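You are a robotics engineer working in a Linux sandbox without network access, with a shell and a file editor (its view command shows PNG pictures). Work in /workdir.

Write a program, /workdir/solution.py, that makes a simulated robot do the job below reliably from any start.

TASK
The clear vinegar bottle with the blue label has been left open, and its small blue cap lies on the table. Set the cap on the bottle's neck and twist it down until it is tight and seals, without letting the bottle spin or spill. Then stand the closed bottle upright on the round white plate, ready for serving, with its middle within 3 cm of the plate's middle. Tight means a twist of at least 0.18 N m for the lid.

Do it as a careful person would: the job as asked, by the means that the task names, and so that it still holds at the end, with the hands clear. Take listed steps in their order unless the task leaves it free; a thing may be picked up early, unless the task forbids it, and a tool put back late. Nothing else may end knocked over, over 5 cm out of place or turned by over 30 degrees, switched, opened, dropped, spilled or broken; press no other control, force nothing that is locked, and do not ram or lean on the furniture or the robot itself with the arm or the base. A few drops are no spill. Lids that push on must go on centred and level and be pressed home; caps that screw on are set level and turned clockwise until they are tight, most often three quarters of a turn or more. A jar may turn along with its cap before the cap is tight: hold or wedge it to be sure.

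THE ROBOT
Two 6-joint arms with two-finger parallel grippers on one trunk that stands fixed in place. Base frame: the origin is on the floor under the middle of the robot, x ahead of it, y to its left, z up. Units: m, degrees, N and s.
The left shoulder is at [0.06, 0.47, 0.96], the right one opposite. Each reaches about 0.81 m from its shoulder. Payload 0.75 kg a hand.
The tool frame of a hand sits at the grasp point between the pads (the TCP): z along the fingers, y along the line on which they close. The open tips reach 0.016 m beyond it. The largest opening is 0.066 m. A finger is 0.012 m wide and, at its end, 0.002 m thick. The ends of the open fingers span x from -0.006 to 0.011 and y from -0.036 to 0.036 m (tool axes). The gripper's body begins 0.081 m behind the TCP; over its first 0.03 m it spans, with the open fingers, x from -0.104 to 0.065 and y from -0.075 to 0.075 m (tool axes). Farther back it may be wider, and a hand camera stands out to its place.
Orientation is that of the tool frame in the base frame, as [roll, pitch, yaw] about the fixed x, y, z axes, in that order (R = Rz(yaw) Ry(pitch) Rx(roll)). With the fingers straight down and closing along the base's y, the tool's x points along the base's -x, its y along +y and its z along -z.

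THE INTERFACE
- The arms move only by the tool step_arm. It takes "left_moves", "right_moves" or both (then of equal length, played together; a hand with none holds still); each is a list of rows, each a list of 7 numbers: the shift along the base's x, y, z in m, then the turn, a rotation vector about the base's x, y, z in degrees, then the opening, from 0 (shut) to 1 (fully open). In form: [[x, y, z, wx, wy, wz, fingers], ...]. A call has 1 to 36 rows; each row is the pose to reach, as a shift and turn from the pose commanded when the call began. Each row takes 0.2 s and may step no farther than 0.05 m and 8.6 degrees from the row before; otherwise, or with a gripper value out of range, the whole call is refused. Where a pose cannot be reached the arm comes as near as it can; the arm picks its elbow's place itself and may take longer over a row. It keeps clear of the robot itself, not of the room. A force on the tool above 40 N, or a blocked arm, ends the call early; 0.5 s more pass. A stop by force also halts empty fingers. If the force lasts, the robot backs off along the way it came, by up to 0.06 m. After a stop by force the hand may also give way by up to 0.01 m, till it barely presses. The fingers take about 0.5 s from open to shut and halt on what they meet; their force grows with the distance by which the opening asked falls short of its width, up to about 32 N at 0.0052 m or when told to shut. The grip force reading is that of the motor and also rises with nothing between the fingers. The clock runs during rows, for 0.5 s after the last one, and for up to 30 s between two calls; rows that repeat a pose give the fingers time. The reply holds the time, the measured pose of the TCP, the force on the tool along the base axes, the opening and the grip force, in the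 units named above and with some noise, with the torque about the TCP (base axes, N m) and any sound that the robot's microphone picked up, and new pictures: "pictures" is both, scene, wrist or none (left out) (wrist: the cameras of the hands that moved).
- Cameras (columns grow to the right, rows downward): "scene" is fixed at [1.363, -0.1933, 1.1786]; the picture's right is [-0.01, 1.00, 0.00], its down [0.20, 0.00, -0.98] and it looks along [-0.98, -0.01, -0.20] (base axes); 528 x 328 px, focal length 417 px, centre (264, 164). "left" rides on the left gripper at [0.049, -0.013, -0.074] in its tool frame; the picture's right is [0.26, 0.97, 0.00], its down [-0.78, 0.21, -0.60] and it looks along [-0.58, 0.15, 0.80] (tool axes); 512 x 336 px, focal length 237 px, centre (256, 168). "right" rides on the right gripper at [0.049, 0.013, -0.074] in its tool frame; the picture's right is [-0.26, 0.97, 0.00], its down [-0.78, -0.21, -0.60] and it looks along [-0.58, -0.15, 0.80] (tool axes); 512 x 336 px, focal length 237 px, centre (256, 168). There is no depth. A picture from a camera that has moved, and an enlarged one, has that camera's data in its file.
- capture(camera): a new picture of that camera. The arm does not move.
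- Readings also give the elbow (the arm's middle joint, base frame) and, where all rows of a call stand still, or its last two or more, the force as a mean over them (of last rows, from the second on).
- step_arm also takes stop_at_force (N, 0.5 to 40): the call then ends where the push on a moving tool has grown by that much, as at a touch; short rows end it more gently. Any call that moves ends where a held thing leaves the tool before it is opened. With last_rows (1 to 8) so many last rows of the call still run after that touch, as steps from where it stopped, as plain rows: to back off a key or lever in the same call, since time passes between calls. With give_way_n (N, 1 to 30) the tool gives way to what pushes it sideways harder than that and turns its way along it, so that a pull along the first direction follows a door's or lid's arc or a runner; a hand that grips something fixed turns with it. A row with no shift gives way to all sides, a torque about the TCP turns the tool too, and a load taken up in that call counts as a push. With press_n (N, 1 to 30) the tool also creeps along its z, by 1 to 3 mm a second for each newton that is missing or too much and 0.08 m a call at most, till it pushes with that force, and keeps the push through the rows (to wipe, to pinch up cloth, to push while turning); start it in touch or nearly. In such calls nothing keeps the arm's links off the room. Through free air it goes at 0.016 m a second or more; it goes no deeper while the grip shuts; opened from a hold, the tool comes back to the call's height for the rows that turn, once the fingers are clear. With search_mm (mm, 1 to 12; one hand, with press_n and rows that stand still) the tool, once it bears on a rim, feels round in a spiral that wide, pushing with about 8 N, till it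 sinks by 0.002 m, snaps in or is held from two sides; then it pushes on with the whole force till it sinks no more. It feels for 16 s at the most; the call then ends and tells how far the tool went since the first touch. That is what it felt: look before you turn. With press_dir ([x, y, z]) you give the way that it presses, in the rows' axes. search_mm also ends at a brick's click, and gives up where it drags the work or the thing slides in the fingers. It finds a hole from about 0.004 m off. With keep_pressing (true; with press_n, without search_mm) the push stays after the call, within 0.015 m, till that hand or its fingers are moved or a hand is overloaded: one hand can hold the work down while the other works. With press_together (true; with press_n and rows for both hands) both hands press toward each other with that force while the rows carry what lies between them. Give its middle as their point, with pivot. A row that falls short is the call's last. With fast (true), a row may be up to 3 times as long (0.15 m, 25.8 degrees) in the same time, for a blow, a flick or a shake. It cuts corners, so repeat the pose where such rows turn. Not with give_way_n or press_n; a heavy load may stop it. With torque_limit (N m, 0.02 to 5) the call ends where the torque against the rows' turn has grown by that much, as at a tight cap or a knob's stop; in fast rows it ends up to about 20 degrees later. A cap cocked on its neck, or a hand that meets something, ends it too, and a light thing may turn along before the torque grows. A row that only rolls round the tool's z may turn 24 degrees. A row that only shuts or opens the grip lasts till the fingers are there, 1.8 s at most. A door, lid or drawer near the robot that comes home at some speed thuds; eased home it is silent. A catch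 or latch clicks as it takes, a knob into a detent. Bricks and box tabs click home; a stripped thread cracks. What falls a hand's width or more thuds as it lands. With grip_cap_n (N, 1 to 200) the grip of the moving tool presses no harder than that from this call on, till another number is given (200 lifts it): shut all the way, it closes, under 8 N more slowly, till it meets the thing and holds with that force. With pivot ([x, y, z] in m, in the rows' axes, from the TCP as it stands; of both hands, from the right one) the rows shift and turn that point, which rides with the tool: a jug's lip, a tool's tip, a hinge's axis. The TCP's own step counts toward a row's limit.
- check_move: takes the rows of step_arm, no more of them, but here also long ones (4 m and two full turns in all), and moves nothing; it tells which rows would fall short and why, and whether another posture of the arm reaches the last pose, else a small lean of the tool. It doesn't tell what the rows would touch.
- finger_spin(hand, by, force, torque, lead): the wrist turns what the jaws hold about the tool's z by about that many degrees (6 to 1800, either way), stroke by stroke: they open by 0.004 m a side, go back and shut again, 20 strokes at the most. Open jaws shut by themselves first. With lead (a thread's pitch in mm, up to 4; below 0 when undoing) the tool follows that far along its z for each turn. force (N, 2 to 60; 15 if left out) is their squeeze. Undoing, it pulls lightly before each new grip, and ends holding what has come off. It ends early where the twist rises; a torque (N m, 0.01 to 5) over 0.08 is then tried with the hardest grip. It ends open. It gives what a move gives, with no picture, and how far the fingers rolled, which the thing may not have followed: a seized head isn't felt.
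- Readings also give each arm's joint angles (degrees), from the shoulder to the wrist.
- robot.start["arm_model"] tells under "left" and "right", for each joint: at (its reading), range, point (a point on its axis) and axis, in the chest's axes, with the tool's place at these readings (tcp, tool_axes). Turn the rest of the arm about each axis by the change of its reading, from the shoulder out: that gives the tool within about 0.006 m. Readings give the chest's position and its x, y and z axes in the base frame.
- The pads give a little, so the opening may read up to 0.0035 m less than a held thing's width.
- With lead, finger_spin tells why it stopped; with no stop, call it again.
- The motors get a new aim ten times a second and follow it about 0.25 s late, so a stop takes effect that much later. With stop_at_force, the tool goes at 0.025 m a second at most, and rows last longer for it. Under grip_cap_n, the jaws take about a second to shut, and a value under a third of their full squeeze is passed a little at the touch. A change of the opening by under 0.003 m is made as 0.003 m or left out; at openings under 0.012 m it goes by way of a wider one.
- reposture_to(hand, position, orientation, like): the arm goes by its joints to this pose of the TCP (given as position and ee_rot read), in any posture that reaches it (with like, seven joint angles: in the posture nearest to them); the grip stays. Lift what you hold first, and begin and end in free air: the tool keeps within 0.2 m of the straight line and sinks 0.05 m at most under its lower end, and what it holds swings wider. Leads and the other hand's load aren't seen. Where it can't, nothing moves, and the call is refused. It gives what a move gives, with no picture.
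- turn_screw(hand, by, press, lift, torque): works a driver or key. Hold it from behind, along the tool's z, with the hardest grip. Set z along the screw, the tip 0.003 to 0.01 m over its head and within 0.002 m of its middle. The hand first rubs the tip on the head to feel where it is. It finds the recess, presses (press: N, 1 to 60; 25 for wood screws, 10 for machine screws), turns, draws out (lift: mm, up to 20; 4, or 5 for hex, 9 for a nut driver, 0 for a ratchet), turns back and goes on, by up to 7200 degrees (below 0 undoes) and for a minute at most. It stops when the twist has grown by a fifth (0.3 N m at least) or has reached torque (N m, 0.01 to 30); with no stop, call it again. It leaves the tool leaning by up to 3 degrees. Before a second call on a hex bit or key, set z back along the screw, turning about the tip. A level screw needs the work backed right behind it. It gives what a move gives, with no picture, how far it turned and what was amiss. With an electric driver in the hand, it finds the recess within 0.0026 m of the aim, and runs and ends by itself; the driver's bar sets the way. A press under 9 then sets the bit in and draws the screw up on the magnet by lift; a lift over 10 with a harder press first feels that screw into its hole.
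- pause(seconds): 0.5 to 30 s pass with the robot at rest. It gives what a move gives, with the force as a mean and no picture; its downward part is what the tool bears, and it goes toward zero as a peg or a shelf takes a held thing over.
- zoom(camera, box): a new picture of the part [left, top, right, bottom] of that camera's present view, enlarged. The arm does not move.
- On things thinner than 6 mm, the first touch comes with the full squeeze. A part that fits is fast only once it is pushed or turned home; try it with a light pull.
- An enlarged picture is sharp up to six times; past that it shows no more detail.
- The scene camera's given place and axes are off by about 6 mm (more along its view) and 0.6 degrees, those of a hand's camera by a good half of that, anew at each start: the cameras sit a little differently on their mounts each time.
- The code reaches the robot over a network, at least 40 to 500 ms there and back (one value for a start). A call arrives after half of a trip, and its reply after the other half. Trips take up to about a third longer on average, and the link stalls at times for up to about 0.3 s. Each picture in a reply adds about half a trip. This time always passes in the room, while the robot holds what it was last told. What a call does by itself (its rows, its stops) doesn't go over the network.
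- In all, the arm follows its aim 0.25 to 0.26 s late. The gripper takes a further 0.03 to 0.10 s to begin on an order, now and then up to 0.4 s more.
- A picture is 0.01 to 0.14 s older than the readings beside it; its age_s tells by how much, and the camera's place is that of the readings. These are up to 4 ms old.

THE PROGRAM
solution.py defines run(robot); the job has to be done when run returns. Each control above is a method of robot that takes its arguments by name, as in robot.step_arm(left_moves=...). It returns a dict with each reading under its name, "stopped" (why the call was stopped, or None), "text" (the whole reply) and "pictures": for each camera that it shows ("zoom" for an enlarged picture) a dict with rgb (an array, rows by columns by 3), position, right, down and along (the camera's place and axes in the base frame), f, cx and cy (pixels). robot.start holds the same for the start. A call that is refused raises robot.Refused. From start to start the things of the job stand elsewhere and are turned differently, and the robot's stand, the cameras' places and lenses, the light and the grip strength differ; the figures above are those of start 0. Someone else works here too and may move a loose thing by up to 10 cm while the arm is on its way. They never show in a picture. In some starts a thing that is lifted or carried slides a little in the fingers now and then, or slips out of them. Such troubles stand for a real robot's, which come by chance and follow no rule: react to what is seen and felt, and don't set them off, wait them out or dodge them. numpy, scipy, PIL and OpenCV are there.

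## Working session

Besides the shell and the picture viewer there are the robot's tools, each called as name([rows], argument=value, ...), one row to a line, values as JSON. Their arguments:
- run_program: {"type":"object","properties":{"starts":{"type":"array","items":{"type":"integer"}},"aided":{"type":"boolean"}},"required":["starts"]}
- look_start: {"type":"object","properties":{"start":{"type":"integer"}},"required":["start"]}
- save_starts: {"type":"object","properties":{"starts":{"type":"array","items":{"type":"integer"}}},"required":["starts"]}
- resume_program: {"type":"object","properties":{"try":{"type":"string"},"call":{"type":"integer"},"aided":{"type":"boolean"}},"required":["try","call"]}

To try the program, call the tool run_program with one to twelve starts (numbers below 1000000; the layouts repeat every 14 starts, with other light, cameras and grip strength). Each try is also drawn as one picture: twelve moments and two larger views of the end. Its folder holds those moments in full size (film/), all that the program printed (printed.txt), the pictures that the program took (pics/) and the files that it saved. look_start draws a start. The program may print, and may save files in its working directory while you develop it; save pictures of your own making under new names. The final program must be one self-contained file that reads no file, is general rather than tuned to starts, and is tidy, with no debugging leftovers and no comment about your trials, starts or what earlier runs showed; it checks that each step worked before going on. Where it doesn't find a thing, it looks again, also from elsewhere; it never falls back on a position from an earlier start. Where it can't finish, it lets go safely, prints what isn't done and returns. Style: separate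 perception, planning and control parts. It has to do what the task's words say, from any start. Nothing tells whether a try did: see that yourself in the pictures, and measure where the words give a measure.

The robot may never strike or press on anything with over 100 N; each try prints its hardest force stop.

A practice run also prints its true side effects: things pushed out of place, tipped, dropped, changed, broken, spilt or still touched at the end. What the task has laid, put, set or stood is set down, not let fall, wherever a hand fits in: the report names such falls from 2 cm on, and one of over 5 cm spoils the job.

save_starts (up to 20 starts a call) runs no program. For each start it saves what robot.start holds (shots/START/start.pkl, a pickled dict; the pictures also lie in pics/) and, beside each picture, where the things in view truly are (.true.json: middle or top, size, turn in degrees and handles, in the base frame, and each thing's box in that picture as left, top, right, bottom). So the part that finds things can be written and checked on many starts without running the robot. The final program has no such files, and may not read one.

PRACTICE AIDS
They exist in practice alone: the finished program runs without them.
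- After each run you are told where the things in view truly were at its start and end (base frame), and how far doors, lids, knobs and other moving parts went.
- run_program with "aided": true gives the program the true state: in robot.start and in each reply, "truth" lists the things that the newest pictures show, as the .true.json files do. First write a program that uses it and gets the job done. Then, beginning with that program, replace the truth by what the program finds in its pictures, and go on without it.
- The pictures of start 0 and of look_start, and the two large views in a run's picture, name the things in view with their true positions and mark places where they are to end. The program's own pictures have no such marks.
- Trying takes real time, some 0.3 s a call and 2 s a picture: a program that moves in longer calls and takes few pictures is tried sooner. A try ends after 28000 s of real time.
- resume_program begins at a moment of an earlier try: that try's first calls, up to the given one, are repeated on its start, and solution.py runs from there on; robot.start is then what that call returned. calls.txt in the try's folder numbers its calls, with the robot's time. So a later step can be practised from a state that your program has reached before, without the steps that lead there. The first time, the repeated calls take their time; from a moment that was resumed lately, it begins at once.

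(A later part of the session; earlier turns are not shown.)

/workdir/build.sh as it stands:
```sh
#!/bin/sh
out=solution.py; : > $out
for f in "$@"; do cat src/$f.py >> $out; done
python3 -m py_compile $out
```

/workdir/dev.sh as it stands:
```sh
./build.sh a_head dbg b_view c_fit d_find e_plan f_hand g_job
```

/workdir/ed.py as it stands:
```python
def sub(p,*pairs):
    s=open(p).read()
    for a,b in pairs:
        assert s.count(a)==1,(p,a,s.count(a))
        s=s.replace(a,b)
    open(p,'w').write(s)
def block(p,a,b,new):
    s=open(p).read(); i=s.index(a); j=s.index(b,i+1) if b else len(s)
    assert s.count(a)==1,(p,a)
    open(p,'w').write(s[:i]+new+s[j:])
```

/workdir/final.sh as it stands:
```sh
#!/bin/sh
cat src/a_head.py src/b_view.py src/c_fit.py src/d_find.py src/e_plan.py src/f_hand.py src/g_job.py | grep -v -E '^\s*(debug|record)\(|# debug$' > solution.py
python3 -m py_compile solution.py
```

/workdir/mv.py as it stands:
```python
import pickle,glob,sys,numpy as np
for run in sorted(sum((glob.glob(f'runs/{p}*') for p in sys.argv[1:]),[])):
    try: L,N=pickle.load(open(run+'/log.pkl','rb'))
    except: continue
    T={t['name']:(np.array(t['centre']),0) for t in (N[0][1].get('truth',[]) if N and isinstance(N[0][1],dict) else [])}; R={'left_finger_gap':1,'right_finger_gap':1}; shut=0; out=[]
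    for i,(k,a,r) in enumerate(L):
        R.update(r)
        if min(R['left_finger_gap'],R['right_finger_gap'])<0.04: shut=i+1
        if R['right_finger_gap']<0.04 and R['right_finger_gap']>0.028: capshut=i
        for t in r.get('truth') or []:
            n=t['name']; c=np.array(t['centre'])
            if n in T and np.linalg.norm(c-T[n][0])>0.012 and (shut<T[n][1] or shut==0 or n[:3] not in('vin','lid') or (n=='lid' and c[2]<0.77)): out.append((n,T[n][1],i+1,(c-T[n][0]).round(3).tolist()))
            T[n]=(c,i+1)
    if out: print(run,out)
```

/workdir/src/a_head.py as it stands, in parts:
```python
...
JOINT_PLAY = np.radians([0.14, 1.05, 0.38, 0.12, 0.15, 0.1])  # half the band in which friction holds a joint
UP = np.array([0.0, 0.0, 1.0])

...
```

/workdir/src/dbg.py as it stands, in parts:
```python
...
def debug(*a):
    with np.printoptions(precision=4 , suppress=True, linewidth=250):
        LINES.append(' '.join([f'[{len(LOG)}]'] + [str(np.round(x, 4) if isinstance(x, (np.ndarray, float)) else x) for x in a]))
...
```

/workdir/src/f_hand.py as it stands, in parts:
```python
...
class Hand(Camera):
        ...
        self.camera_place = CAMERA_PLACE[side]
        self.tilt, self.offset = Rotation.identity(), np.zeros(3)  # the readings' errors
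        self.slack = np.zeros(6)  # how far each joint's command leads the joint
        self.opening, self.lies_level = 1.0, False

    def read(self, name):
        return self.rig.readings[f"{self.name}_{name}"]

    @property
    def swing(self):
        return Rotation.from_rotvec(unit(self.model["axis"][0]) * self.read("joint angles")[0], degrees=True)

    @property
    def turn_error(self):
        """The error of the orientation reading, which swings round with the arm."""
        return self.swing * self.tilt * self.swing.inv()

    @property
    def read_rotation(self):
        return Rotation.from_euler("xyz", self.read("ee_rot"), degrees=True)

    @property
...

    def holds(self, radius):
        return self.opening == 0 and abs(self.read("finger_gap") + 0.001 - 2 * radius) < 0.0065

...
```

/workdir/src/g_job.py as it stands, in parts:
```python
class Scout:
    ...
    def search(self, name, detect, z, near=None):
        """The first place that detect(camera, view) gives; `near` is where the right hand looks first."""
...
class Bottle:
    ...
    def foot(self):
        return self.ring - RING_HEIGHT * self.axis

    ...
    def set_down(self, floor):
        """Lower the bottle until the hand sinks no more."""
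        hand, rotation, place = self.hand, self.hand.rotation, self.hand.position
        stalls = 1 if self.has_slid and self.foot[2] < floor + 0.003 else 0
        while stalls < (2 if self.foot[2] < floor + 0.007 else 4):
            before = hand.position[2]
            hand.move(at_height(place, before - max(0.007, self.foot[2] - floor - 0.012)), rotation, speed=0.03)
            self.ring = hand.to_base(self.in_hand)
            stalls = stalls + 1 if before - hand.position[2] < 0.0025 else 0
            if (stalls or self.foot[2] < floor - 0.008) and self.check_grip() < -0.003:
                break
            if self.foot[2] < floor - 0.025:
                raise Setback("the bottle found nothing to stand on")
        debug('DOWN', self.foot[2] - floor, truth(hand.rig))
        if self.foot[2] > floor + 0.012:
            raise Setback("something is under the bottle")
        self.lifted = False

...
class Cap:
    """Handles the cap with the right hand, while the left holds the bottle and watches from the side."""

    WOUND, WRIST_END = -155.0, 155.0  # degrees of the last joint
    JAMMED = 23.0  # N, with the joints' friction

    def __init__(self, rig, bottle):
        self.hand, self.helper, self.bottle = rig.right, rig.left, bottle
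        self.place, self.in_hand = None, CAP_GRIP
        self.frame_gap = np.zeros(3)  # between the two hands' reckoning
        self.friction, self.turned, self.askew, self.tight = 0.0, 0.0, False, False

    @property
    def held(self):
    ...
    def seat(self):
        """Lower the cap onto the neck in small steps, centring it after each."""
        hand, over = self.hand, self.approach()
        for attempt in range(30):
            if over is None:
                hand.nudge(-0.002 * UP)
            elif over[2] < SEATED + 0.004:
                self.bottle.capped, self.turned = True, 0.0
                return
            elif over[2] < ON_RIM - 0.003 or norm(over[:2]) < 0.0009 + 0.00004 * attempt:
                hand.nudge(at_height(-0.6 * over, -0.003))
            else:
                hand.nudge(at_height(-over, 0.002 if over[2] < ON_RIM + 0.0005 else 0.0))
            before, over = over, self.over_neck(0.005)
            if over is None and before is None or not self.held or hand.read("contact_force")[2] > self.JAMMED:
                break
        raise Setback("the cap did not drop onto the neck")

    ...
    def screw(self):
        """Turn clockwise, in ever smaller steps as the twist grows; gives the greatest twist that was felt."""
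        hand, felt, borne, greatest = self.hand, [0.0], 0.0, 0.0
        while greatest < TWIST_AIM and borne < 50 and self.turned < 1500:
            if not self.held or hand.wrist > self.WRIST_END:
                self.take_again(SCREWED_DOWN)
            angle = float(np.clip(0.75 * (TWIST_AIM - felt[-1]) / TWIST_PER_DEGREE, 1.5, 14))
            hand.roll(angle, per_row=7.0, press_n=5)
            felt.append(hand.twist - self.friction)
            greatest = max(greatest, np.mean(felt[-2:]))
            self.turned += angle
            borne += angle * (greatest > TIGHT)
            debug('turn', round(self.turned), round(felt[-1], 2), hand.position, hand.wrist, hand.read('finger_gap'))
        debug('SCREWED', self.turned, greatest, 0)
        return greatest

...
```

```bash
cd /workdir && cat > sp.py <<'E'
import sys,glob,re,numpy as np
for run in sorted(sum((glob.glob(f'runs/{p}*') for p in sys.argv[1:]),[])):
    D=open(run+'/debug.txt').read()
    t=[(int(a),float(b)) for a,b in re.findall(r'turn (\d+) (\S+)',D)]
    ys=[int(re.search(r'vin\S*y(-?\d+)',l)[1]) for l in D.split('\n') if ' side ' in l and 'vin' in l]
    if len(ys)<2 or not t: continue
    spin=(ys[-1]-ys[-2]+180)%360-180
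    g=0;borne=0
    for (a0,f0),(a1,f1) in zip(t,t[1:]):
        g=max(g,(f0+f1)/2); borne+=(a1-a0)*(g>0.18)
    gf=re.findall(r'friction \[(.*?)\]',D)[-1]
    if abs(spin)>=4: print(run[5:],'spin',spin,'borne',borne,np.array(gf.split(','),float).round(2),' '.join(f'{a}:{f:.2f}' for a,f in t if a>205))
E
python3 sp.py 025 027 028 029
```

```text
025_start20 spin -13 borne 42 [0.03 0.03 0.07] 207:0.03 221:0.06 234:0.09 247:0.13 257:0.24 261:0.24 265:0.20 271:0.20 277:0.09 289:0.32
025_start35 spin -4 borne 10 [0.03 0.02 0.03] 211:0.05 225:0.10 237:0.09 249:0.16 258:0.19 265:0.30 266:0.31 268:0.33
027_start40 spin -13 borne 24 [0.04 0.02 0.04] 209:0.04 223:0.01 237:0.04 250:0.03 264:0.15 272:0.25 275:0.23 278:0.23 281:0.18 287:0.32 288:0.31
027_start50 spin -6 borne 13 [0.02 0.06 0.05] 208:0.05 221:0.02 235:0.03 249:0.12 259:0.23 262:0.24 265:0.25 267:0.22 271:0.30 272:0.32
029_start54 spin -4 borne 18 [0.03 0.04 0.03] 210:0.03 224:0.06 237:0.06 250:0.15 257:0.22 261:0.29 263:0.29 264:0.25 266:0.30 268:0.31
029_start56 spin -4 borne 7 [0.06 0.06 0.01] 210:0.08 222:0.02 236:0.05 249:0.03 263:0.24 266:0.26 267:0.28 269:0.28 270:0.30
029_start58 spin -7 borne 14 [0.06 0.06 0.07] 209:0.02 223:0.03 237:0.02 251:0.03 265:0.24 268:0.21 272:0.22 276:0.29 278:0.27 279:0.34
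029_start60 spin -4 borne 11 [0.06 0.07 0.06] 218:0.06 231:0.06 244:0.04 258:0.15 265:0.21 270:0.31 271:0.23 274:0.30 276:0.31
029_start61 spin -10 borne 24 [0.04 0.04 0.02] 214:0.01 228:0.06 241:0.05 255:0.15 262:0.23 266:0.24 268:0.22 272:0.29 274:0.24 276:0.28 278:0.28 279:0.33
029_start63 spin -13 borne 25 [0.04 0.05 0.03] 206:0.07 218:0.03 232:0.05 246:0.04 260:0.13 269:0.24 271:0.27 273:0.26 274:0.28 276:0.24 279:0.27 280:0.26 282:0.26 284:0.30 285:0.33
```

```bash
cd /workdir && python3 - <<'E'
from ed import *
sub('src/f_hand.py',('''    def holds(self, radius):''','''    @property
    def push(self):
        """The upward force on the tool, the joints' friction included."""
        return self.read("contact_force")[2]

    def holds(self, radius):'''))
sub('src/g_job.py',
('''hand.read("contact_force")[2] > self.JAMMED''','''hand.push > JAMMED'''),
('''    JAMMED = 23.0  # N, with the joints' friction
''',''),
('''        while stalls < (2 if self.foot[2] < floor + 0.007 else 4):
''','''        while stalls < (2 if self.foot[2] < floor + 0.007 else 4) and hand.push < TOUCHING:
'''),
('''"""Lower the bottle until the hand sinks no more."""''','''"""Lower the bottle until the hand sinks no more or bears on it."""'''),
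("borne < 50","borne < 40"))
sub('src/a_head.py',('''UP = np.array(''','''TOUCHING, JAMMED = 17.0, 23.0  # N; force readings that the joints' friction alone does not give
UP = np.array('''))
E
./dev.sh
```

```text
(no output)
```

run_program(starts=[52,64,65,66,67,68,69,70,71,72,73,80], aided=true)

```text
start 52: the program ran to its end; ended at 239 s after 255 calls; force stops 0; side effects: none; picture: runs/030_start52/film.png
truly, at the start (base frame, m): vinegar bottle middle [0.309, -0.043, 0.866], turned -105.0 degrees; side plate middle [0.334, 0.332, 0.76], turned -148.0 degrees; lid middle [0.39, -0.15, 0.759], turned -90.0 degrees
truly, at the end (base frame, m): vinegar bottle middle [0.333, 0.328, 0.873], turned -32.0 degrees; side plate middle [0.334, 0.332, 0.76], turned -148.0 degrees; lid middle [0.333, 0.328, 0.984], turned -56.0 degrees; cap middle [0.637, 0.471, 1.034], turned -90.0 degrees
Done: the cap is tight and the bottle stands on the plate.

start 64: the program ran to its end; ended at 281 s after 284 calls; force stops 0; side effects: none; picture: runs/030_start64/film.png
truly, at the start (base frame, m): vinegar bottle middle [0.48, -0.032, 0.866], turned 97.0 degrees; side plate middle [0.422, 0.155, 0.76], turned 12.0 degrees; lid middle [0.39, -0.15, 0.759], turned -90.0 degrees
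truly, at the end (base frame, m): vinegar bottle middle [0.418, 0.158, 0.873], turned 95.0 degrees; side plate middle [0.422, 0.155, 0.76], turned 12.0 degrees; lid middle [0.418, 0.158, 0.984], turned -137.0 degrees; cap middle [0.637, 0.471, 1.034], turned -90.0 degrees
Done: the cap is tight and the bottle stands on the plate.

start 65: the program ran to its end; ended at 222 s after 227 calls; force stops 0; side effects: none; picture: runs/030_start65/film.png
truly, at the start (base frame, m): vinegar bottle middle [0.479, 0.032, 0.866], turned -158.0 degrees; side plate middle [0.35, 0.226, 0.76], turned 127.0 degrees; lid middle [0.39, -0.15, 0.759], turned -90.0 degrees
truly, at the end (base frame, m): vinegar bottle middle [0.353, 0.215, 0.873], turned -129.0 degrees; side plate middle [0.35, 0.226, 0.76], turned 127.0 degrees; lid middle [0.353, 0.215, 0.984], turned -101.0 degrees
Done: the cap is tight and the bottle stands on the plate.

start 66: the program ran to its end; ended at 308 s after 297 calls; force stops 0; side effects: none; picture: runs/030_start66/film.png
truly, at the start (base frame, m): vinegar bottle middle [0.309, -0.043, 0.866], turned -105.0 degrees; side plate middle [0.334, 0.332, 0.76], turned -148.0 degrees; lid middle [0.39, -0.15, 0.759], turned -90.0 degrees
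truly, at the end (base frame, m): vinegar bottle middle [0.341, 0.327, 0.873], turned -34.0 degrees; side plate middle [0.334, 0.332, 0.76], turned -148.0 degrees; lid middle [0.341, 0.327, 0.984], turned -65.0 degrees; cap middle [0.637, 0.471, 1.034], turned -90.0 degrees
Done: the cap is tight and the bottle stands on the plate.

start 67: the program ran to its end; ended at 275 s after 234 calls; force stops 0; side effects: none; picture: runs/030_start67/film.png
truly, at the start (base frame, m): vinegar bottle middle [0.506, 0.01, 0.866], turned -72.0 degrees; side plate middle [0.401, 0.219, 0.76], turned -61.0 degrees; lid middle [0.39, -0.1, 0.759], turned -90.0 degrees; water cup middle [0.618, 0.097, 0.774], turned -122.0 degrees
truly, at the end (base frame, m): vinegar bottle middle [0.394, 0.216, 0.873], turned -48.0 degrees; side plate middle [0.401, 0.219, 0.76], turned -61.0 degrees; lid middle [0.394, 0.216, 0.984], turned -103.0 degrees; cap middle [0.637, 0.521, 1.034], turned -90.0 degrees
Done: the cap is tight and the bottle stands on the plate.

start 68: the program ran to its end; ended at 358 s after 335 calls; force stops 0; side effects: none; picture: runs/030_start68/film.png
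truly, at the start (base frame, m): vinegar bottle middle [0.392, 0.006, 0.866], turned -66.0 degrees; side plate middle [0.304, 0.182, 0.76], turned -171.0 degrees; lid middle [0.39, -0.15, 0.759], turned -90.0 degrees
truly, at the end (base frame, m): vinegar bottle middle [0.303, 0.174, 0.873], turned -43.0 degrees; side plate middle [0.304, 0.182, 0.76], turned -171.0 degrees; lid middle [0.303, 0.174, 0.984], turned -91.0 degrees
Done: the cap is tight and the bottle stands on the plate.

start 69: the program ran to its end; ended at 371 s after 309 calls; force stops 0; side effects: none; picture: runs/030_start69/film.png
truly, at the start (base frame, m): vinegar bottle middle [0.404, 0.036, 0.866], turned -3.0 degrees; side plate middle [0.309, 0.237, 0.76], turned -10.0 degrees; lid middle [0.39, -0.1, 0.759], turned -90.0 degrees
truly, at the end (base frame, m): vinegar bottle middle [0.315, 0.237, 0.873], turned 34.0 degrees; side plate middle [0.309, 0.237, 0.76], turned -10.0 degrees; lid middle [0.315, 0.237, 0.984], turned -65.0 degrees
Done: the cap is tight and the bottle stands on the plate.

start 70: the program ran to its end; ended at 304 s after 267 calls; force stops 0; side effects: none; picture: runs/030_start70/film.png
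truly, at the start (base frame, m): vinegar bottle middle [0.502, -0.099, 0.866], turned 27.0 degrees; side plate middle [0.438, 0.25, 0.76], turned 90.0 degrees; lid middle [0.39, -0.2, 0.759], turned -90.0 degrees
truly, at the end (base frame, m): vinegar bottle middle [0.436, 0.244, 0.873], turned 71.0 degrees; side plate middle [0.438, 0.25, 0.76], turned 90.0 degrees; lid middle [0.436, 0.244, 0.984], turned -96.0 degrees; cap middle [0.637, 0.421, 1.034], turned -90.0 degrees; fish sauce bottle middle [0.637, 0.421, 0.895], turned -90.0 degrees
Done: the cap is tight and the bottle stands on the plate.

start 71: the program ran to its end; ended at 225 s after 221 calls; force stops 0; side effects: none; picture: runs/030_start71/film.png
truly, at the start (base frame, m): vinegar bottle middle [0.375, 0.007, 0.866], turned 137.0 degrees; side plate middle [0.401, 0.299, 0.76], turned -30.0 degrees; lid middle [0.44, -0.15, 0.759], turned -90.0 degrees
truly, at the end (base frame, m): vinegar bottle middle [0.404, 0.295, 0.873], turned -171.0 degrees; side plate middle [0.401, 0.299, 0.76], turned -30.0 degrees; lid middle [0.404, 0.295, 0.984], turned -81.0 degrees; cap middle [0.687, 0.471, 1.034], turned -90.0 degrees
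Done: the cap is tight and the bottle stands on the plate.

start 72: the program ran to its end; ended at 258 s after 209 calls; force stops 0; side effects: none; picture: runs/030_start72/film.png
truly, at the start (base frame, m): vinegar bottle middle [0.425, -0.003, 0.866], turned -37.0 degrees; side plate middle [0.366, 0.193, 0.76], turned 160.0 degrees; lid middle [0.39, -0.2, 0.759], turned -90.0 degrees
truly, at the end (base frame, m): vinegar bottle middle [0.356, 0.192, 0.873], turned -15.0 degrees; side plate middle [0.366, 0.193, 0.76], turned 160.0 degrees; lid middle [0.356, 0.192, 0.984], turned -108.0 degrees; cap middle [0.637, 0.421, 1.034], turned -90.0 degrees
Done: the cap is tight and the bottle stands on the plate.

start 73: the program ran to its end; ended at 394 s after 338 calls; force stops 0; side effects: none; picture: runs/030_start73/film.png
truly, at the start (base frame, m): vinegar bottle middle [0.317, -0.046, 0.866], turned 156.0 degrees; side plate middle [0.318, 0.205, 0.76], turned 99.0 degrees; lid middle [0.39, -0.2, 0.759], turned -90.0 degrees
truly, at the end (base frame, m): vinegar bottle middle [0.318, 0.199, 0.873], turned -161.0 degrees; side plate middle [0.318, 0.205, 0.76], turned 99.0 degrees; lid middle [0.318, 0.199, 0.984], turned -109.0 degrees
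Done: the cap is tight and the bottle stands on the plate.

start 80: the program ran to its end; ended at 231 s after 238 calls; force stops 0; side effects: none; picture: runs/030_start80/film.png
truly, at the start (base frame, m): vinegar bottle middle [0.309, -0.043, 0.866], turned -105.0 degrees; side plate middle [0.334, 0.332, 0.76], turned -148.0 degrees; lid middle [0.39, -0.15, 0.759], turned -90.0 degrees
truly, at the end (base frame, m): vinegar bottle middle [0.34, 0.334, 0.873], turned -31.0 degrees; side plate middle [0.334, 0.332, 0.76], turned -148.0 degrees; lid middle [0.34, 0.334, 0.984], turned -65.0 degrees; cap middle [0.637, 0.471, 1.034], turned -90.0 degrees
Done: the cap is tight and the bottle stands on the plate.
```

```bash
cd /workdir && python3 rep.py 030; python3 mv.py 030
```

```text
030_start52 off 4 tilt(3, 88) F27 over10 screw@173 269/0.29 spin-1 lift117sc21 fin[ 0 -2][-1 -4]
030_start64 off 5 tilt(6, 109) F28 over9 screw@201 265/0.33 slide6@216 spin-2 lift117sc24 fin[-4  3][-4  3]
030_start65 off 11 tilt(3, 187) F26 over8 screw@148 268/0.30 spin0 lift119sc17 fin[ 4 -8][  3 -11]
030_start66 off 9 tilt(5, 225) F28 over6 slide10@90 screw@180 267/0.34 slide7@201 slide5@226 spin-1 lift117sc26 fin[9 0][ 7 -5]
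030_start67 off 8 tilt(4, 86) F34 over5 screw@160 270/0.30 spin0 lift123sc19 fin[-6 -2][-7 -3]
030_start68 off 8 tilt(3, 186) F24 over12 screw@156 268/0.29 slide5@177 slide5@217 slide5@244 slide5@286 spin-1 lift117sc23 fin[-2 -8][-1 -8]
030_start69 off 6 tilt(3, 131) F32 over6 slide7@47 slide4@50 slide24@106 slide9@133 screw@197 260/0.29 slide4@241 spin-3 lift113sc22 fin[6 3][6 0]
030_start70 off 6 tilt(3, 115) F27 over7 screw@192 263/0.33 spin0 lift113sc13 fin[-1 -3][-2 -6]
030_start71 off 5 tilt(2, 67) F30 over7 screw@142 266/0.32 spin-1 lift117sc22 fin[5 2][ 3 -4]
030_start72 off 10 tilt(3, 62) F26 over5 screw@136 272/0.31 spin-6 lift121sc17 fin[-10   0][-10  -1]
030_start73 off 6 tilt(4, 106) F26 over8 slide26@70 slide22@87 slide32@103 slide28@121 screw@216 265/0.30 slide9@231 slide7@251 slide5@275 spin-1 lift119sc23 fin[ 1 -3][ 0 -6]
030_start80 off 6 tilt(4, 82) F28 over7 screw@153 267/0.29 spin-1 lift119sc24 fin[7 5][6 2]
```

```bash
cd /workdir && ./final.sh && grep -c -i -E 'debug|truth|pickle|open\(|record' solution.py; awk 'length>120' solution.py | wc -l; md5sum solution.py; cp solution.py final_v1.py
```

```text
0
0
317d03d9f312c2121241744be1b253d1  solution.py
```

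run_program(starts=[1400,2801,4202,5603,7004,8405,9806,11207,12608,14009,15410,16811])

```text
start 1400: the program ran to its end; ended at 381 s after 287 calls; force stops 0; side effects: none; picture: runs/031_start1400/film.png
truly, at the start (base frame, m): vinegar bottle middle [0.502, -0.099, 0.866], turned 27.0 degrees; side plate middle [0.438, 0.25, 0.76], turned 90.0 degrees; lid middle [0.39, -0.2, 0.759], turned -90.0 degrees
truly, at the end (base frame, m): vinegar bottle middle [0.429, 0.248, 0.873], turned 63.0 degrees; side plate middle [0.438, 0.25, 0.76], turned 90.0 degrees; lid middle [0.429, 0.248, 0.984], turned -122.0 degrees; cap middle [0.637, 0.421, 1.034], turned -90.0 degrees; fish sauce bottle middle [0.637, 0.421, 0.895], turned -90.0 degrees
Done: the cap is tight and the bottle stands on the plate.

start 2801: the program ran to its end; ended at 244 s after 211 calls; force stops 0; side effects: none; picture: runs/031_start2801/film.png
truly, at the start (base frame, m): vinegar bottle middle [0.375, 0.007, 0.866], turned 137.0 degrees; side plate middle [0.401, 0.299, 0.76], turned -30.0 degrees; lid middle [0.44, -0.15, 0.759], turned -90.0 degrees
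truly, at the end (base frame, m): vinegar bottle middle [0.398, 0.282, 0.873], turned -171.0 degrees; side plate middle [0.401, 0.299, 0.76], turned -30.0 degrees; lid middle [0.398, 0.282, 0.984], turned -101.0 degrees; cap middle [0.687, 0.471, 1.034], turned -90.0 degrees
Done: the cap is tight and the bottle stands on the plate.

start 4202: the program ran to its end; ended at 202 s after 201 calls; force stops 0; side effects: none; picture: runs/031_start4202/film.png
truly, at the start (base frame, m): vinegar bottle middle [0.425, -0.003, 0.866], turned -37.0 degrees; side plate middle [0.366, 0.193, 0.76], turned 160.0 degrees; lid middle [0.39, -0.2, 0.759], turned -90.0 degrees
truly, at the end (base frame, m): vinegar bottle middle [0.361, 0.195, 0.873], turned -10.0 degrees; side plate middle [0.366, 0.193, 0.76], turned 160.0 degrees; lid middle [0.361, 0.195, 0.984], turned -113.0 degrees; cap middle [0.637, 0.421, 1.034], turned -90.0 degrees
Done: the cap is tight and the bottle stands on the plate.

start 5603: the program ran to its end; ended at 278 s after 273 calls; force stops 0; side effects: none; picture: runs/031_start5603/film.png
truly, at the start (base frame, m): vinegar bottle middle [0.317, -0.046, 0.866], turned 156.0 degrees; side plate middle [0.318, 0.205, 0.76], turned 99.0 degrees; lid middle [0.39, -0.2, 0.759], turned -90.0 degrees
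truly, at the end (base frame, m): vinegar bottle middle [0.315, 0.199, 0.873], turned -161.0 degrees; side plate middle [0.318, 0.205, 0.76], turned 99.0 degrees; lid middle [0.315, 0.199, 0.984], turned -85.0 degrees
Done: the cap is tight and the bottle stands on the plate.

start 7004: the program ran to its end; ended at 300 s after 268 calls; force stops 0; side effects: none; picture: runs/031_start7004/film.png
truly, at the start (base frame, m): vinegar bottle middle [0.44, -0.073, 0.866], turned 28.0 degrees; side plate middle [0.336, 0.193, 0.76], turned -87.0 degrees; lid middle [0.39, -0.15, 0.759], turned -90.0 degrees
truly, at the end (base frame, m): vinegar bottle middle [0.34, 0.194, 0.873], turned 50.0 degrees; side plate middle [0.336, 0.193, 0.76], turned -87.0 degrees; lid middle [0.34, 0.194, 0.984], turned -97.0 degrees
Done: the cap is tight and the bottle stands on the plate.

start 8405: the program ran to its end; ended at 263 s after 227 calls; force stops 0; side effects: none; picture: runs/031_start8405/film.png
truly, at the start (base frame, m): vinegar bottle middle [0.518, -0.2, 0.866], turned -31.0 degrees; side plate middle [0.416, 0.072, 0.76], turned 40.0 degrees; lid middle [0.44, -0.2, 0.759], turned -90.0 degrees
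truly, at the end (base frame, m): vinegar bottle middle [0.412, 0.072, 0.873], turned 6.0 degrees; side plate middle [0.416, 0.072, 0.76], turned 40.0 degrees; lid middle [0.412, 0.072, 0.984], turned -132.0 degrees
Done: the cap is tight and the bottle stands on the plate.

start 9806: the program ran to its end; ended at 245 s after 211 calls; force stops 0; side effects: none; picture: runs/031_start9806/film.png
truly, at the start (base frame, m): vinegar bottle middle [0.293, 0.005, 0.866], turned 153.0 degrees; side plate middle [0.384, 0.265, 0.76], turned -18.0 degrees; lid middle [0.39, -0.15, 0.759], turned -90.0 degrees; cap middle [0.637, 0.471, 1.034], turned -90.0 degrees
truly, at the end (base frame, m): vinegar bottle middle [0.383, 0.262, 0.873], turned -153.0 degrees; side plate middle [0.384, 0.265, 0.76], turned -18.0 degrees; lid middle [0.383, 0.262, 0.984], turned -86.0 degrees; cap middle [0.637, 0.471, 1.034], turned -90.0 degrees
Done: the cap is tight and the bottle stands on the plate.

start 11207: the program ran to its end; ended at 570 s after 385 calls; force stops 0; side effects: none; picture: runs/031_start11207/film.png
truly, at the start (base frame, m): vinegar bottle middle [0.48, -0.12, 0.866], turned 29.0 degrees; side plate middle [0.347, 0.247, 0.76], turned -42.0 degrees; lid middle [0.34, -0.15, 0.759], turned -90.0 degrees; water cup middle [0.568, 0.047, 0.774], turned -122.0 degrees; palm syrup cup middle [0.612, -0.096, 0.77], turned -110.0 degrees
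truly, at the end (base frame, m): vinegar bottle middle [0.335, 0.245, 0.873], turned 92.0 degrees; side plate middle [0.347, 0.247, 0.76], turned -42.0 degrees; lid middle [0.335, 0.245, 0.984], turned -87.0 degrees; cap middle [0.587, 0.471, 1.034], turned -90.0 degrees
Done: the cap is tight and the bottle stands on the plate.

start 12608: the program ran to its end; ended at 337 s after 277 calls; force stops 0; side effects: none; picture: runs/031_start12608/film.png
truly, at the start (base frame, m): vinegar bottle middle [0.48, -0.032, 0.866], turned 97.0 degrees; side plate middle [0.422, 0.155, 0.76], turned 12.0 degrees; lid middle [0.39, -0.15, 0.759], turned -90.0 degrees
truly, at the end (base frame, m): vinegar bottle middle [0.419, 0.165, 0.873], turned 114.0 degrees; side plate middle [0.422, 0.155, 0.76], turned 12.0 degrees; lid middle [0.419, 0.165, 0.984], turned -138.0 degrees; cap middle [0.637, 0.471, 1.034], turned -90.0 degrees
Done: the cap is tight and the bottle stands on the plate.

start 14009: the program ran to its end; ended at 246 s after 225 calls; force stops 0; side effects: none; picture: runs/031_start14009/film.png
truly, at the start (base frame, m): vinegar bottle middle [0.479, 0.032, 0.866], turned -158.0 degrees; side plate middle [0.35, 0.226, 0.76], turned 127.0 degrees; lid middle [0.39, -0.15, 0.759], turned -90.0 degrees
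truly, at the end (base frame, m): vinegar bottle middle [0.353, 0.225, 0.873], turned -131.0 degrees; side plate middle [0.35, 0.226, 0.76], turned 127.0 degrees; lid middle [0.353, 0.225, 0.984], turned -105.0 degrees
Done: the cap is tight and the bottle stands on the plate.

start 15410: the program ran to its end; ended at 334 s after 263 calls; force stops 0; side effects: none; picture: runs/031_start15410/film.png
truly, at the start (base frame, m): vinegar bottle middle [0.309, -0.043, 0.866], turned -105.0 degrees; side plate middle [0.334, 0.332, 0.76], turned -148.0 degrees; lid middle [0.39, -0.15, 0.759], turned -90.0 degrees; cap middle [0.637, 0.471, 1.034], turned -90.0 degrees
truly, at the end (base frame, m): vinegar bottle middle [0.338, 0.337, 0.873], turned -34.0 degrees; side plate middle [0.334, 0.332, 0.76], turned -148.0 degrees; lid middle [0.338, 0.337, 0.984], turned -63.0 degrees; cap middle [0.637, 0.471, 1.034], turned -90.0 degrees
Done: the cap is tight and the bottle stands on the plate.

start 16811: the program ran to its end; ended at 321 s after 310 calls; force stops 0; side effects: none; picture: runs/031_start16811/film.png
truly, at the start (base frame, m): vinegar bottle middle [0.506, 0.01, 0.866], turned -72.0 degrees; side plate middle [0.401, 0.219, 0.76], turned -61.0 degrees; lid middle [0.39, -0.1, 0.759], turned -90.0 degrees
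truly, at the end (base frame, m): vinegar bottle middle [0.404, 0.211, 0.873], turned -51.0 degrees; side plate middle [0.401, 0.219, 0.76], turned -61.0 degrees; lid middle [0.404, 0.211, 0.984], turned -120.0 degrees; cap middle [0.637, 0.521, 1.034], turned -90.0 degrees
Done: the cap is tight and the bottle stands on the plate.
```

```bash
cd /workdir && ls runs/031_start1400 runs/031_start1400/film | head -30; python3 - <<'E'
import glob
from PIL import Image, ImageDraw
runs=sorted(glob.glob('runs/031_*'),key=lambda r:int(r.split('start')[1]))
S=Image.new('RGB',(4*480,3*300))
for i,r in enumerate(runs):
    im=Image.open(r+'/film.png').convert('RGB').crop((0,600,640,1000)).resize((480,300),Image.LANCZOS)
    ImageDraw.Draw(im).text((4,4),r[9:],fill=(255,0,0)); S.paste(im,(i%4*480,i//4*300))
S.save('view/ends.png')
E
```

```text
runs/031_start1400:
calls.txt
film
film.png
pics
printed.txt
solution.py

runs/031_start1400/film:
00_0s.png
01_17s.png
02_30s.png
03_58s.png
04_82s.png
05_107s.png
06_128s.png
07_157s.png
08_197s.png
09_256s.png
10_318s.png
11_381s.png
```

View /workdir/view/ends.png

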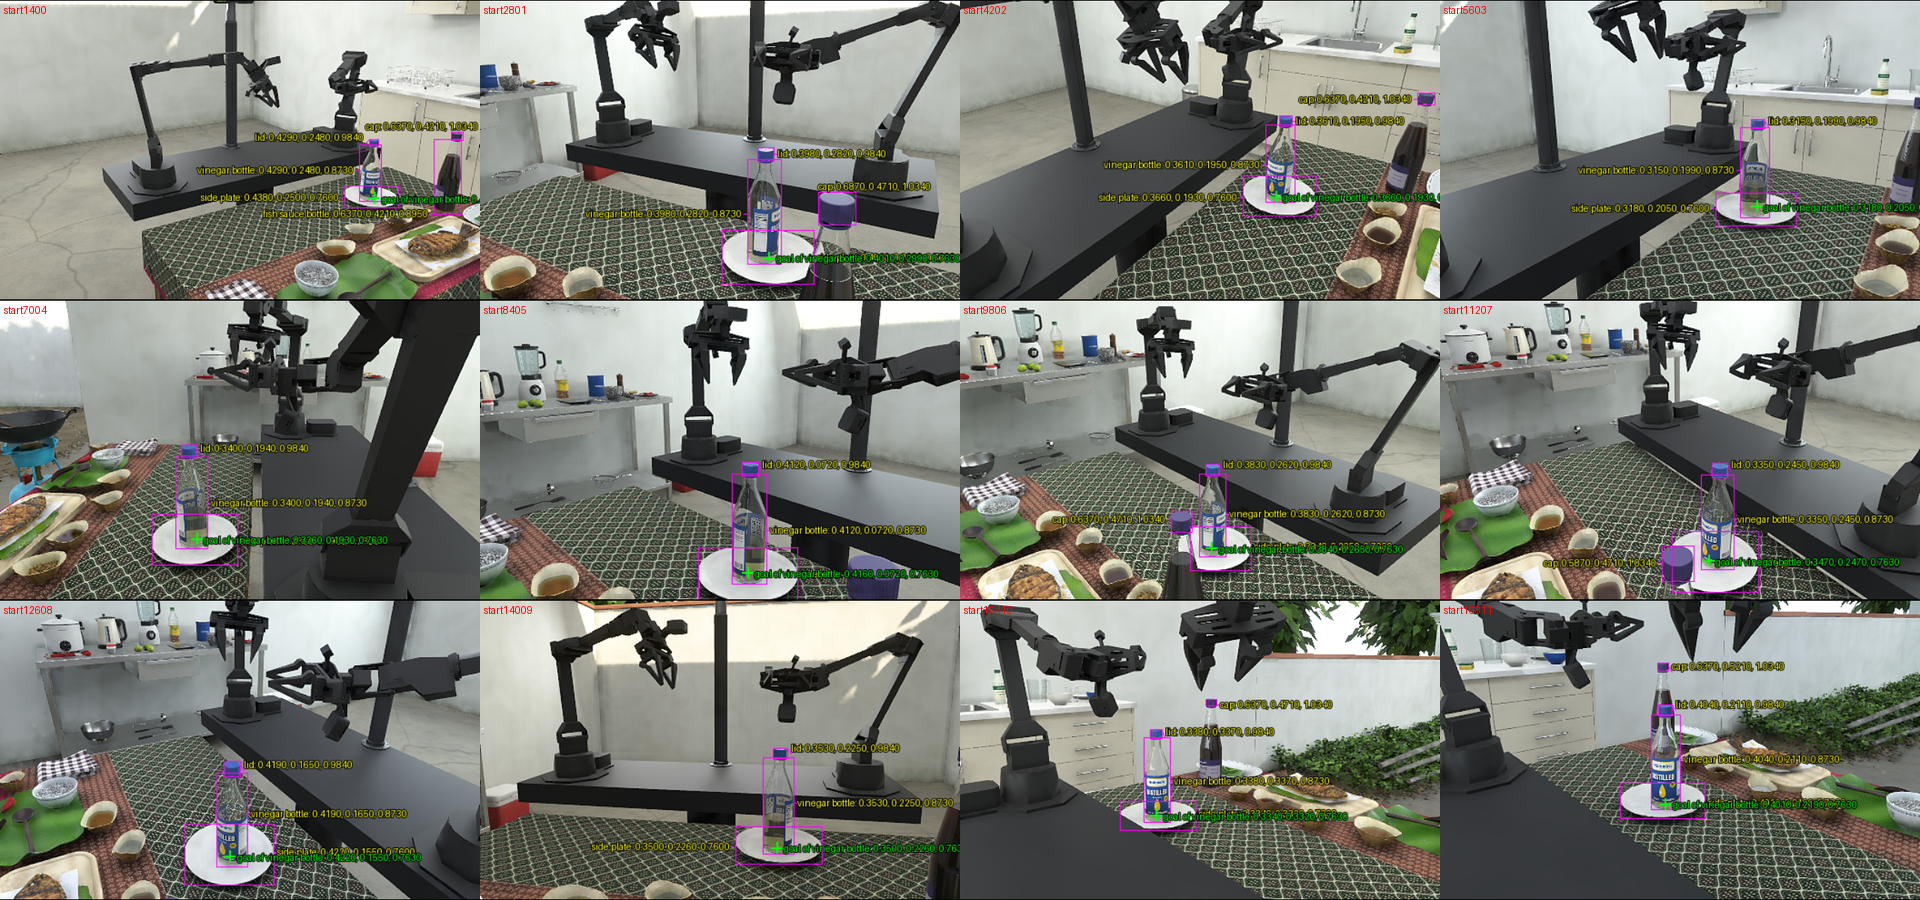

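View /workdir/runs/031_start11207/film.png

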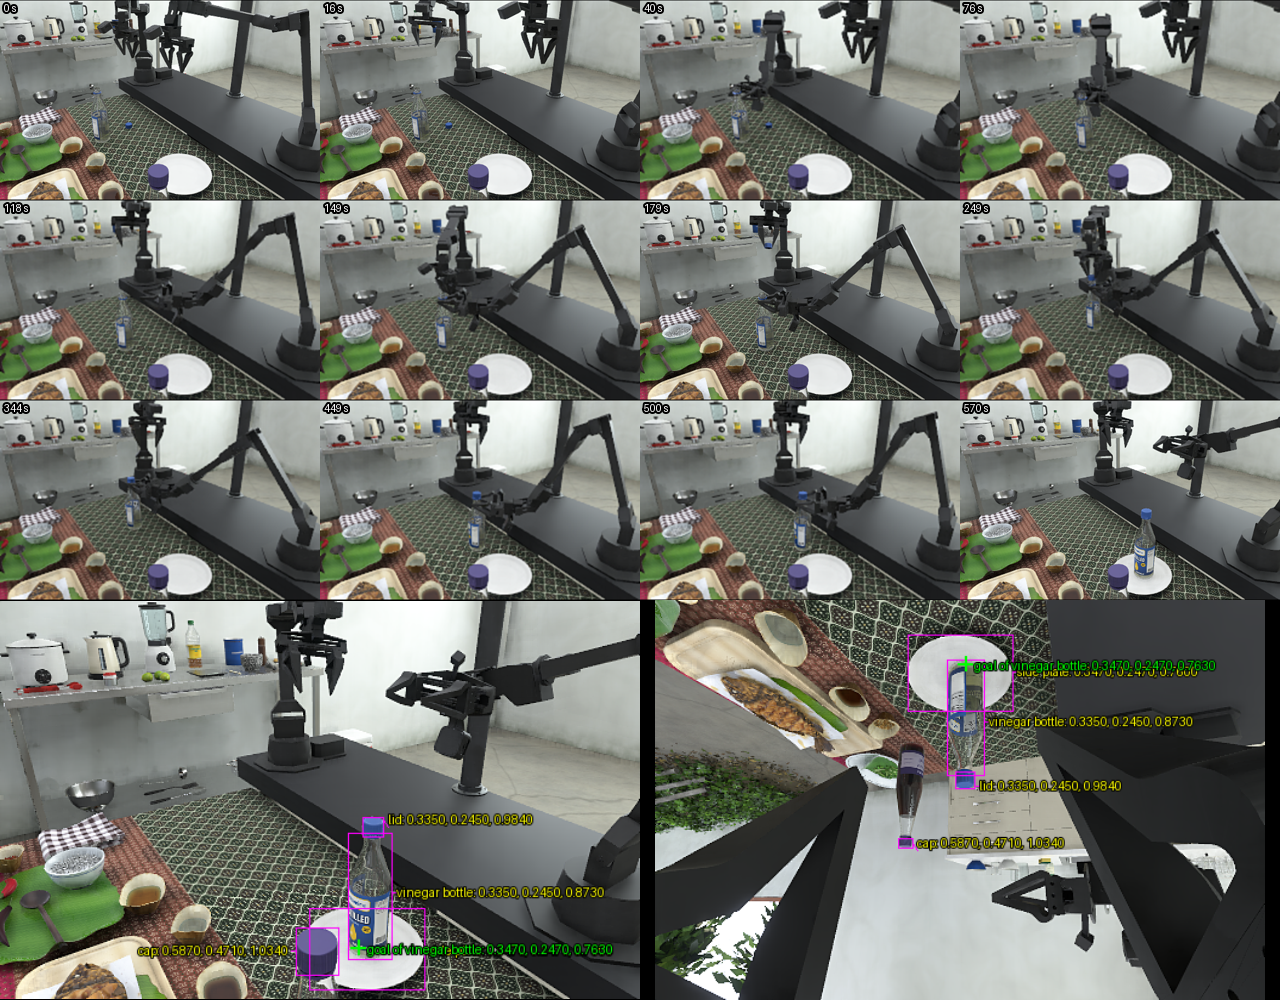

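```bash
cd /workdir && sed -n '1,3p;20,26p;250,256p' runs/031_start11207/calls.txt | cut -c1-260; ls runs/031_start11207/pics | head -5; ls runs/031_start11207/pics | wc -l; cat runs/031_start11207/printed.txt
```

```text
1 3.0 s step_arm
2 5.0 s step_arm
3 5.5 s capture
20 30.8 s step_arm
21 31.3 s capture
22 33.7 s step_arm
23 34.2 s capture
24 36.5 s step_arm
25 37.0 s capture
26 39.9 s step_arm
250 376.7 s step_arm
251 377.2 s capture
252 379.7 s step_arm
253 381.5 s step_arm
254 382.0 s capture
255 384.4 s step_arm
256 384.9 s capture
000_left.json
000_left.png
000_right.json
000_right.png
000_scene.json
338
Done: the cap is tight and the bottle stands on the plate.
```

run_program(starts=[140012,280013,420012,560013,700005,840000,980007,333333,271828,314159,161803,999983])

```text
start 140012: the program ran to its end; ended at 260 s after 243 calls; force stops 0; side effects: none; picture: runs/032_start140012/film.png
truly, at the start (base frame, m): vinegar bottle middle [0.392, 0.006, 0.866], turned -66.0 degrees; side plate middle [0.304, 0.182, 0.76], turned -171.0 degrees; lid middle [0.39, -0.15, 0.759], turned -90.0 degrees
truly, at the end (base frame, m): vinegar bottle middle [0.312, 0.169, 0.873], turned -37.0 degrees; side plate middle [0.304, 0.182, 0.76], turned -171.0 degrees; lid middle [0.312, 0.169, 0.984], turned -81.0 degrees
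Done: the cap is tight and the bottle stands on the plate.

start 280013: the program ran to its end; ended at 283 s after 279 calls; force stops 0; side effects: none; picture: runs/032_start280013/film.png
truly, at the start (base frame, m): vinegar bottle middle [0.404, 0.036, 0.866], turned -3.0 degrees; side plate middle [0.309, 0.237, 0.76], turned -10.0 degrees; lid middle [0.39, -0.1, 0.759], turned -90.0 degrees; water cup middle [0.618, 0.097, 0.774], turned -122.0 degrees
truly, at the end (base frame, m): vinegar bottle middle [0.308, 0.234, 0.873], turned 39.0 degrees; side plate middle [0.309, 0.237, 0.76], turned -10.0 degrees; lid middle [0.308, 0.234, 0.984], turned -74.0 degrees
Done: the cap is tight and the bottle stands on the plate.

start 420012: the program ran to its end; ended at 308 s after 239 calls; force stops 0; side effects: none; picture: runs/032_start420012/film.png
truly, at the start (base frame, m): vinegar bottle middle [0.392, 0.006, 0.866], turned -66.0 degrees; side plate middle [0.304, 0.182, 0.76], turned -171.0 degrees; lid middle [0.39, -0.15, 0.759], turned -90.0 degrees
truly, at the end (base frame, m): vinegar bottle middle [0.303, 0.175, 0.873], turned -39.0 degrees; side plate middle [0.304, 0.182, 0.76], turned -171.0 degrees; lid middle [0.303, 0.175, 0.984], turned -98.0 degrees
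Done: the cap is tight and the bottle stands on the plate.

start 560013: the program ran to its end; ended at 333 s after 237 calls; force stops 0; side effects: none; picture: runs/032_start560013/film.png
truly, at the start (base frame, m): vinegar bottle middle [0.404, 0.036, 0.866], turned -3.0 degrees; side plate middle [0.309, 0.237, 0.76], turned -10.0 degrees; lid middle [0.39, -0.1, 0.759], turned -90.0 degrees
truly, at the end (base frame, m): vinegar bottle middle [0.309, 0.238, 0.873], turned 34.0 degrees; side plate middle [0.309, 0.237, 0.76], turned -10.0 degrees; lid middle [0.309, 0.238, 0.984], turned -83.0 degrees
Done: the cap is tight and the bottle stands on the plate.

start 700005: the program ran to its end; ended at 258 s after 250 calls; force stops 0; side effects: none; picture: runs/032_start700005/film.png
truly, at the start (base frame, m): vinegar bottle middle [0.518, -0.2, 0.866], turned -31.0 degrees; side plate middle [0.416, 0.072, 0.76], turned 40.0 degrees; lid middle [0.44, -0.2, 0.759], turned -90.0 degrees
truly, at the end (base frame, m): vinegar bottle middle [0.413, 0.071, 0.873], turned 10.0 degrees; side plate middle [0.416, 0.072, 0.76], turned 40.0 degrees; lid middle [0.413, 0.071, 0.984], turned -121.0 degrees
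Done: the cap is tight and the bottle stands on the plate.

start 840000: the program ran to its end; ended at 310 s after 303 calls; force stops 0; side effects: none; picture: runs/032_start840000/film.png
truly, at the start (base frame, m): vinegar bottle middle [0.502, -0.099, 0.866], turned 27.0 degrees; side plate middle [0.438, 0.25, 0.76], turned 90.0 degrees; lid middle [0.39, -0.2, 0.759], turned -90.0 degrees
truly, at the end (base frame, m): vinegar bottle middle [0.437, 0.247, 0.873], turned 68.0 degrees; side plate middle [0.438, 0.25, 0.76], turned 90.0 degrees; lid middle [0.437, 0.247, 0.984], turned -109.0 degrees; cap middle [0.637, 0.421, 1.034], turned -90.0 degrees; fish sauce bottle middle [0.637, 0.421, 0.895], turned -90.0 degrees
Done: the cap is tight and the bottle stands on the plate.

start 980007: the program ran to its end; ended at 411 s after 285 calls; force stops 0; side effects: none; picture: runs/032_start980007/film.png
truly, at the start (base frame, m): vinegar bottle middle [0.48, -0.12, 0.866], turned 29.0 degrees; side plate middle [0.347, 0.247, 0.76], turned -42.0 degrees; lid middle [0.34, -0.15, 0.759], turned -90.0 degrees; water cup middle [0.568, 0.047, 0.774], turned -122.0 degrees; palm syrup cup middle [0.612, -0.096, 0.77], turned -110.0 degrees
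truly, at the end (base frame, m): vinegar bottle middle [0.351, 0.243, 0.873], turned 90.0 degrees; side plate middle [0.347, 0.247, 0.76], turned -42.0 degrees; lid middle [0.351, 0.243, 0.984], turned -64.0 degrees; cap middle [0.587, 0.471, 1.034], turned -90.0 degrees
Done: the cap is tight and the bottle stands on the plate.

start 333333: the program ran to its end; ended at 458 s after 342 calls; force stops 0; side effects: none; picture: runs/032_start333333/film.png
truly, at the start (base frame, m): vinegar bottle middle [0.48, -0.12, 0.866], turned 29.0 degrees; side plate middle [0.347, 0.247, 0.76], turned -42.0 degrees; lid middle [0.34, -0.15, 0.759], turned -90.0 degrees; water cup middle [0.568, 0.047, 0.774], turned -122.0 degrees; palm syrup cup middle [0.612, -0.096, 0.77], turned -110.0 degrees
truly, at the end (base frame, m): vinegar bottle middle [0.346, 0.249, 0.873], turned 81.0 degrees; side plate middle [0.347, 0.247, 0.76], turned -42.0 degrees; lid middle [0.346, 0.249, 0.984], turned -95.0 degrees; cap middle [0.587, 0.471, 1.034], turned -90.0 degrees
Done: the cap is tight and the bottle stands on the plate.

start 271828: the program ran to its end; ended at 334 s after 304 calls; force stops 0; side effects: none; picture: runs/032_start271828/film.png
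truly, at the start (base frame, m): vinegar bottle middle [0.44, -0.073, 0.866], turned 28.0 degrees; side plate middle [0.336, 0.193, 0.76], turned -87.0 degrees; lid middle [0.39, -0.15, 0.759], turned -90.0 degrees
truly, at the end (base frame, m): vinegar bottle middle [0.345, 0.193, 0.873], turned 55.0 degrees; side plate middle [0.336, 0.193, 0.76], turned -87.0 degrees; lid middle [0.345, 0.193, 0.984], turned -86.0 degrees
Done: the cap is tight and the bottle stands on the plate.

start 314159: the program ran to its end; ended at 443 s after 321 calls; force stops 0; side effects: none; picture: runs/032_start314159/film.png
truly, at the start (base frame, m): vinegar bottle middle [0.404, 0.036, 0.866], turned -3.0 degrees; side plate middle [0.309, 0.237, 0.76], turned -10.0 degrees; lid middle [0.39, -0.1, 0.759], turned -90.0 degrees
truly, at the end (base frame, m): vinegar bottle middle [0.311, 0.236, 0.873], turned 33.0 degrees; side plate middle [0.309, 0.237, 0.76], turned -10.0 degrees; lid middle [0.311, 0.236, 0.984], turned -91.0 degrees
Done: the cap is tight and the bottle stands on the plate.

start 161803: the program ran to its end; ended at 312 s after 253 calls; force stops 0; side effects: none; picture: runs/032_start161803/film.png
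truly, at the start (base frame, m): vinegar bottle middle [0.518, -0.2, 0.866], turned -31.0 degrees; side plate middle [0.416, 0.072, 0.76], turned 40.0 degrees; lid middle [0.44, -0.2, 0.759], turned -90.0 degrees
truly, at the end (base frame, m): vinegar bottle middle [0.412, 0.071, 0.873], turned 10.0 degrees; side plate middle [0.416, 0.072, 0.76], turned 40.0 degrees; lid middle [0.412, 0.071, 0.984], turned -137.0 degrees
Done: the cap is tight and the bottle stands on the plate.

start 999983: the program ran to its end; ended at 330 s after 280 calls; force stops 0; side effects: none; picture: runs/032_start999983/film.png
truly, at the start (base frame, m): vinegar bottle middle [0.518, -0.2, 0.866], turned -31.0 degrees; side plate middle [0.416, 0.072, 0.76], turned 40.0 degrees; lid middle [0.44, -0.2, 0.759], turned -90.0 degrees
truly, at the end (base frame, m): vinegar bottle middle [0.414, 0.065, 0.873], turned 3.0 degrees; side plate middle [0.416, 0.072, 0.76], turned 40.0 degrees; lid middle [0.414, 0.065, 0.984], turned -129.0 degrees
Done: the cap is tight and the bottle stands on the plate.
```

```bash
cd /workdir && cat runs/031_start11207/pics/021_*.json 2>/dev/null | head -c 600; ls runs/031_start11207/pics | sed -n '7,20p' | tr '\n' ' '; python3 - <<'E'
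import glob
from PIL import Image, ImageDraw
runs=sorted(glob.glob('runs/032_*'),key=lambda r:int(r.split('start')[1]))
S=Image.new('RGB',(4*480,3*300))
for i,r in enumerate(runs):
    im=Image.open(r+'/film.png').convert('RGB').crop((0,600,640,1000)).resize((480,300),Image.LANCZOS)
    ImageDraw.Draw(im).text((4,4),r[9:],fill=(255,0,0)); S.paste(im,(i%4*480,i//4*300))
S.save('view/ends.png')
E
cat runs/031_start11207/pics/$(ls runs/031_start11207/pics | grep left.json | tail -1)
```

```text
003_left.json 003_left.png 005_right.json 005_right.png 006_scene.json 006_scene.png 007_scene.json 007_scene.png 008_zoom.json 008_zoom.png 010_right.json 010_right.png 012_zoom.json 012_zoom.png {"position": [0.267, 0.2579, 1.0091], "right": [0.1111, -0.9438, 0.3114], "down": [-0.5897, -0.3149, -0.7438], "along": [0.8, -0.101, -0.5915], "f": 236.7, "cx": 256.0, "cy": 168.0, "age_s": 0.044}
```

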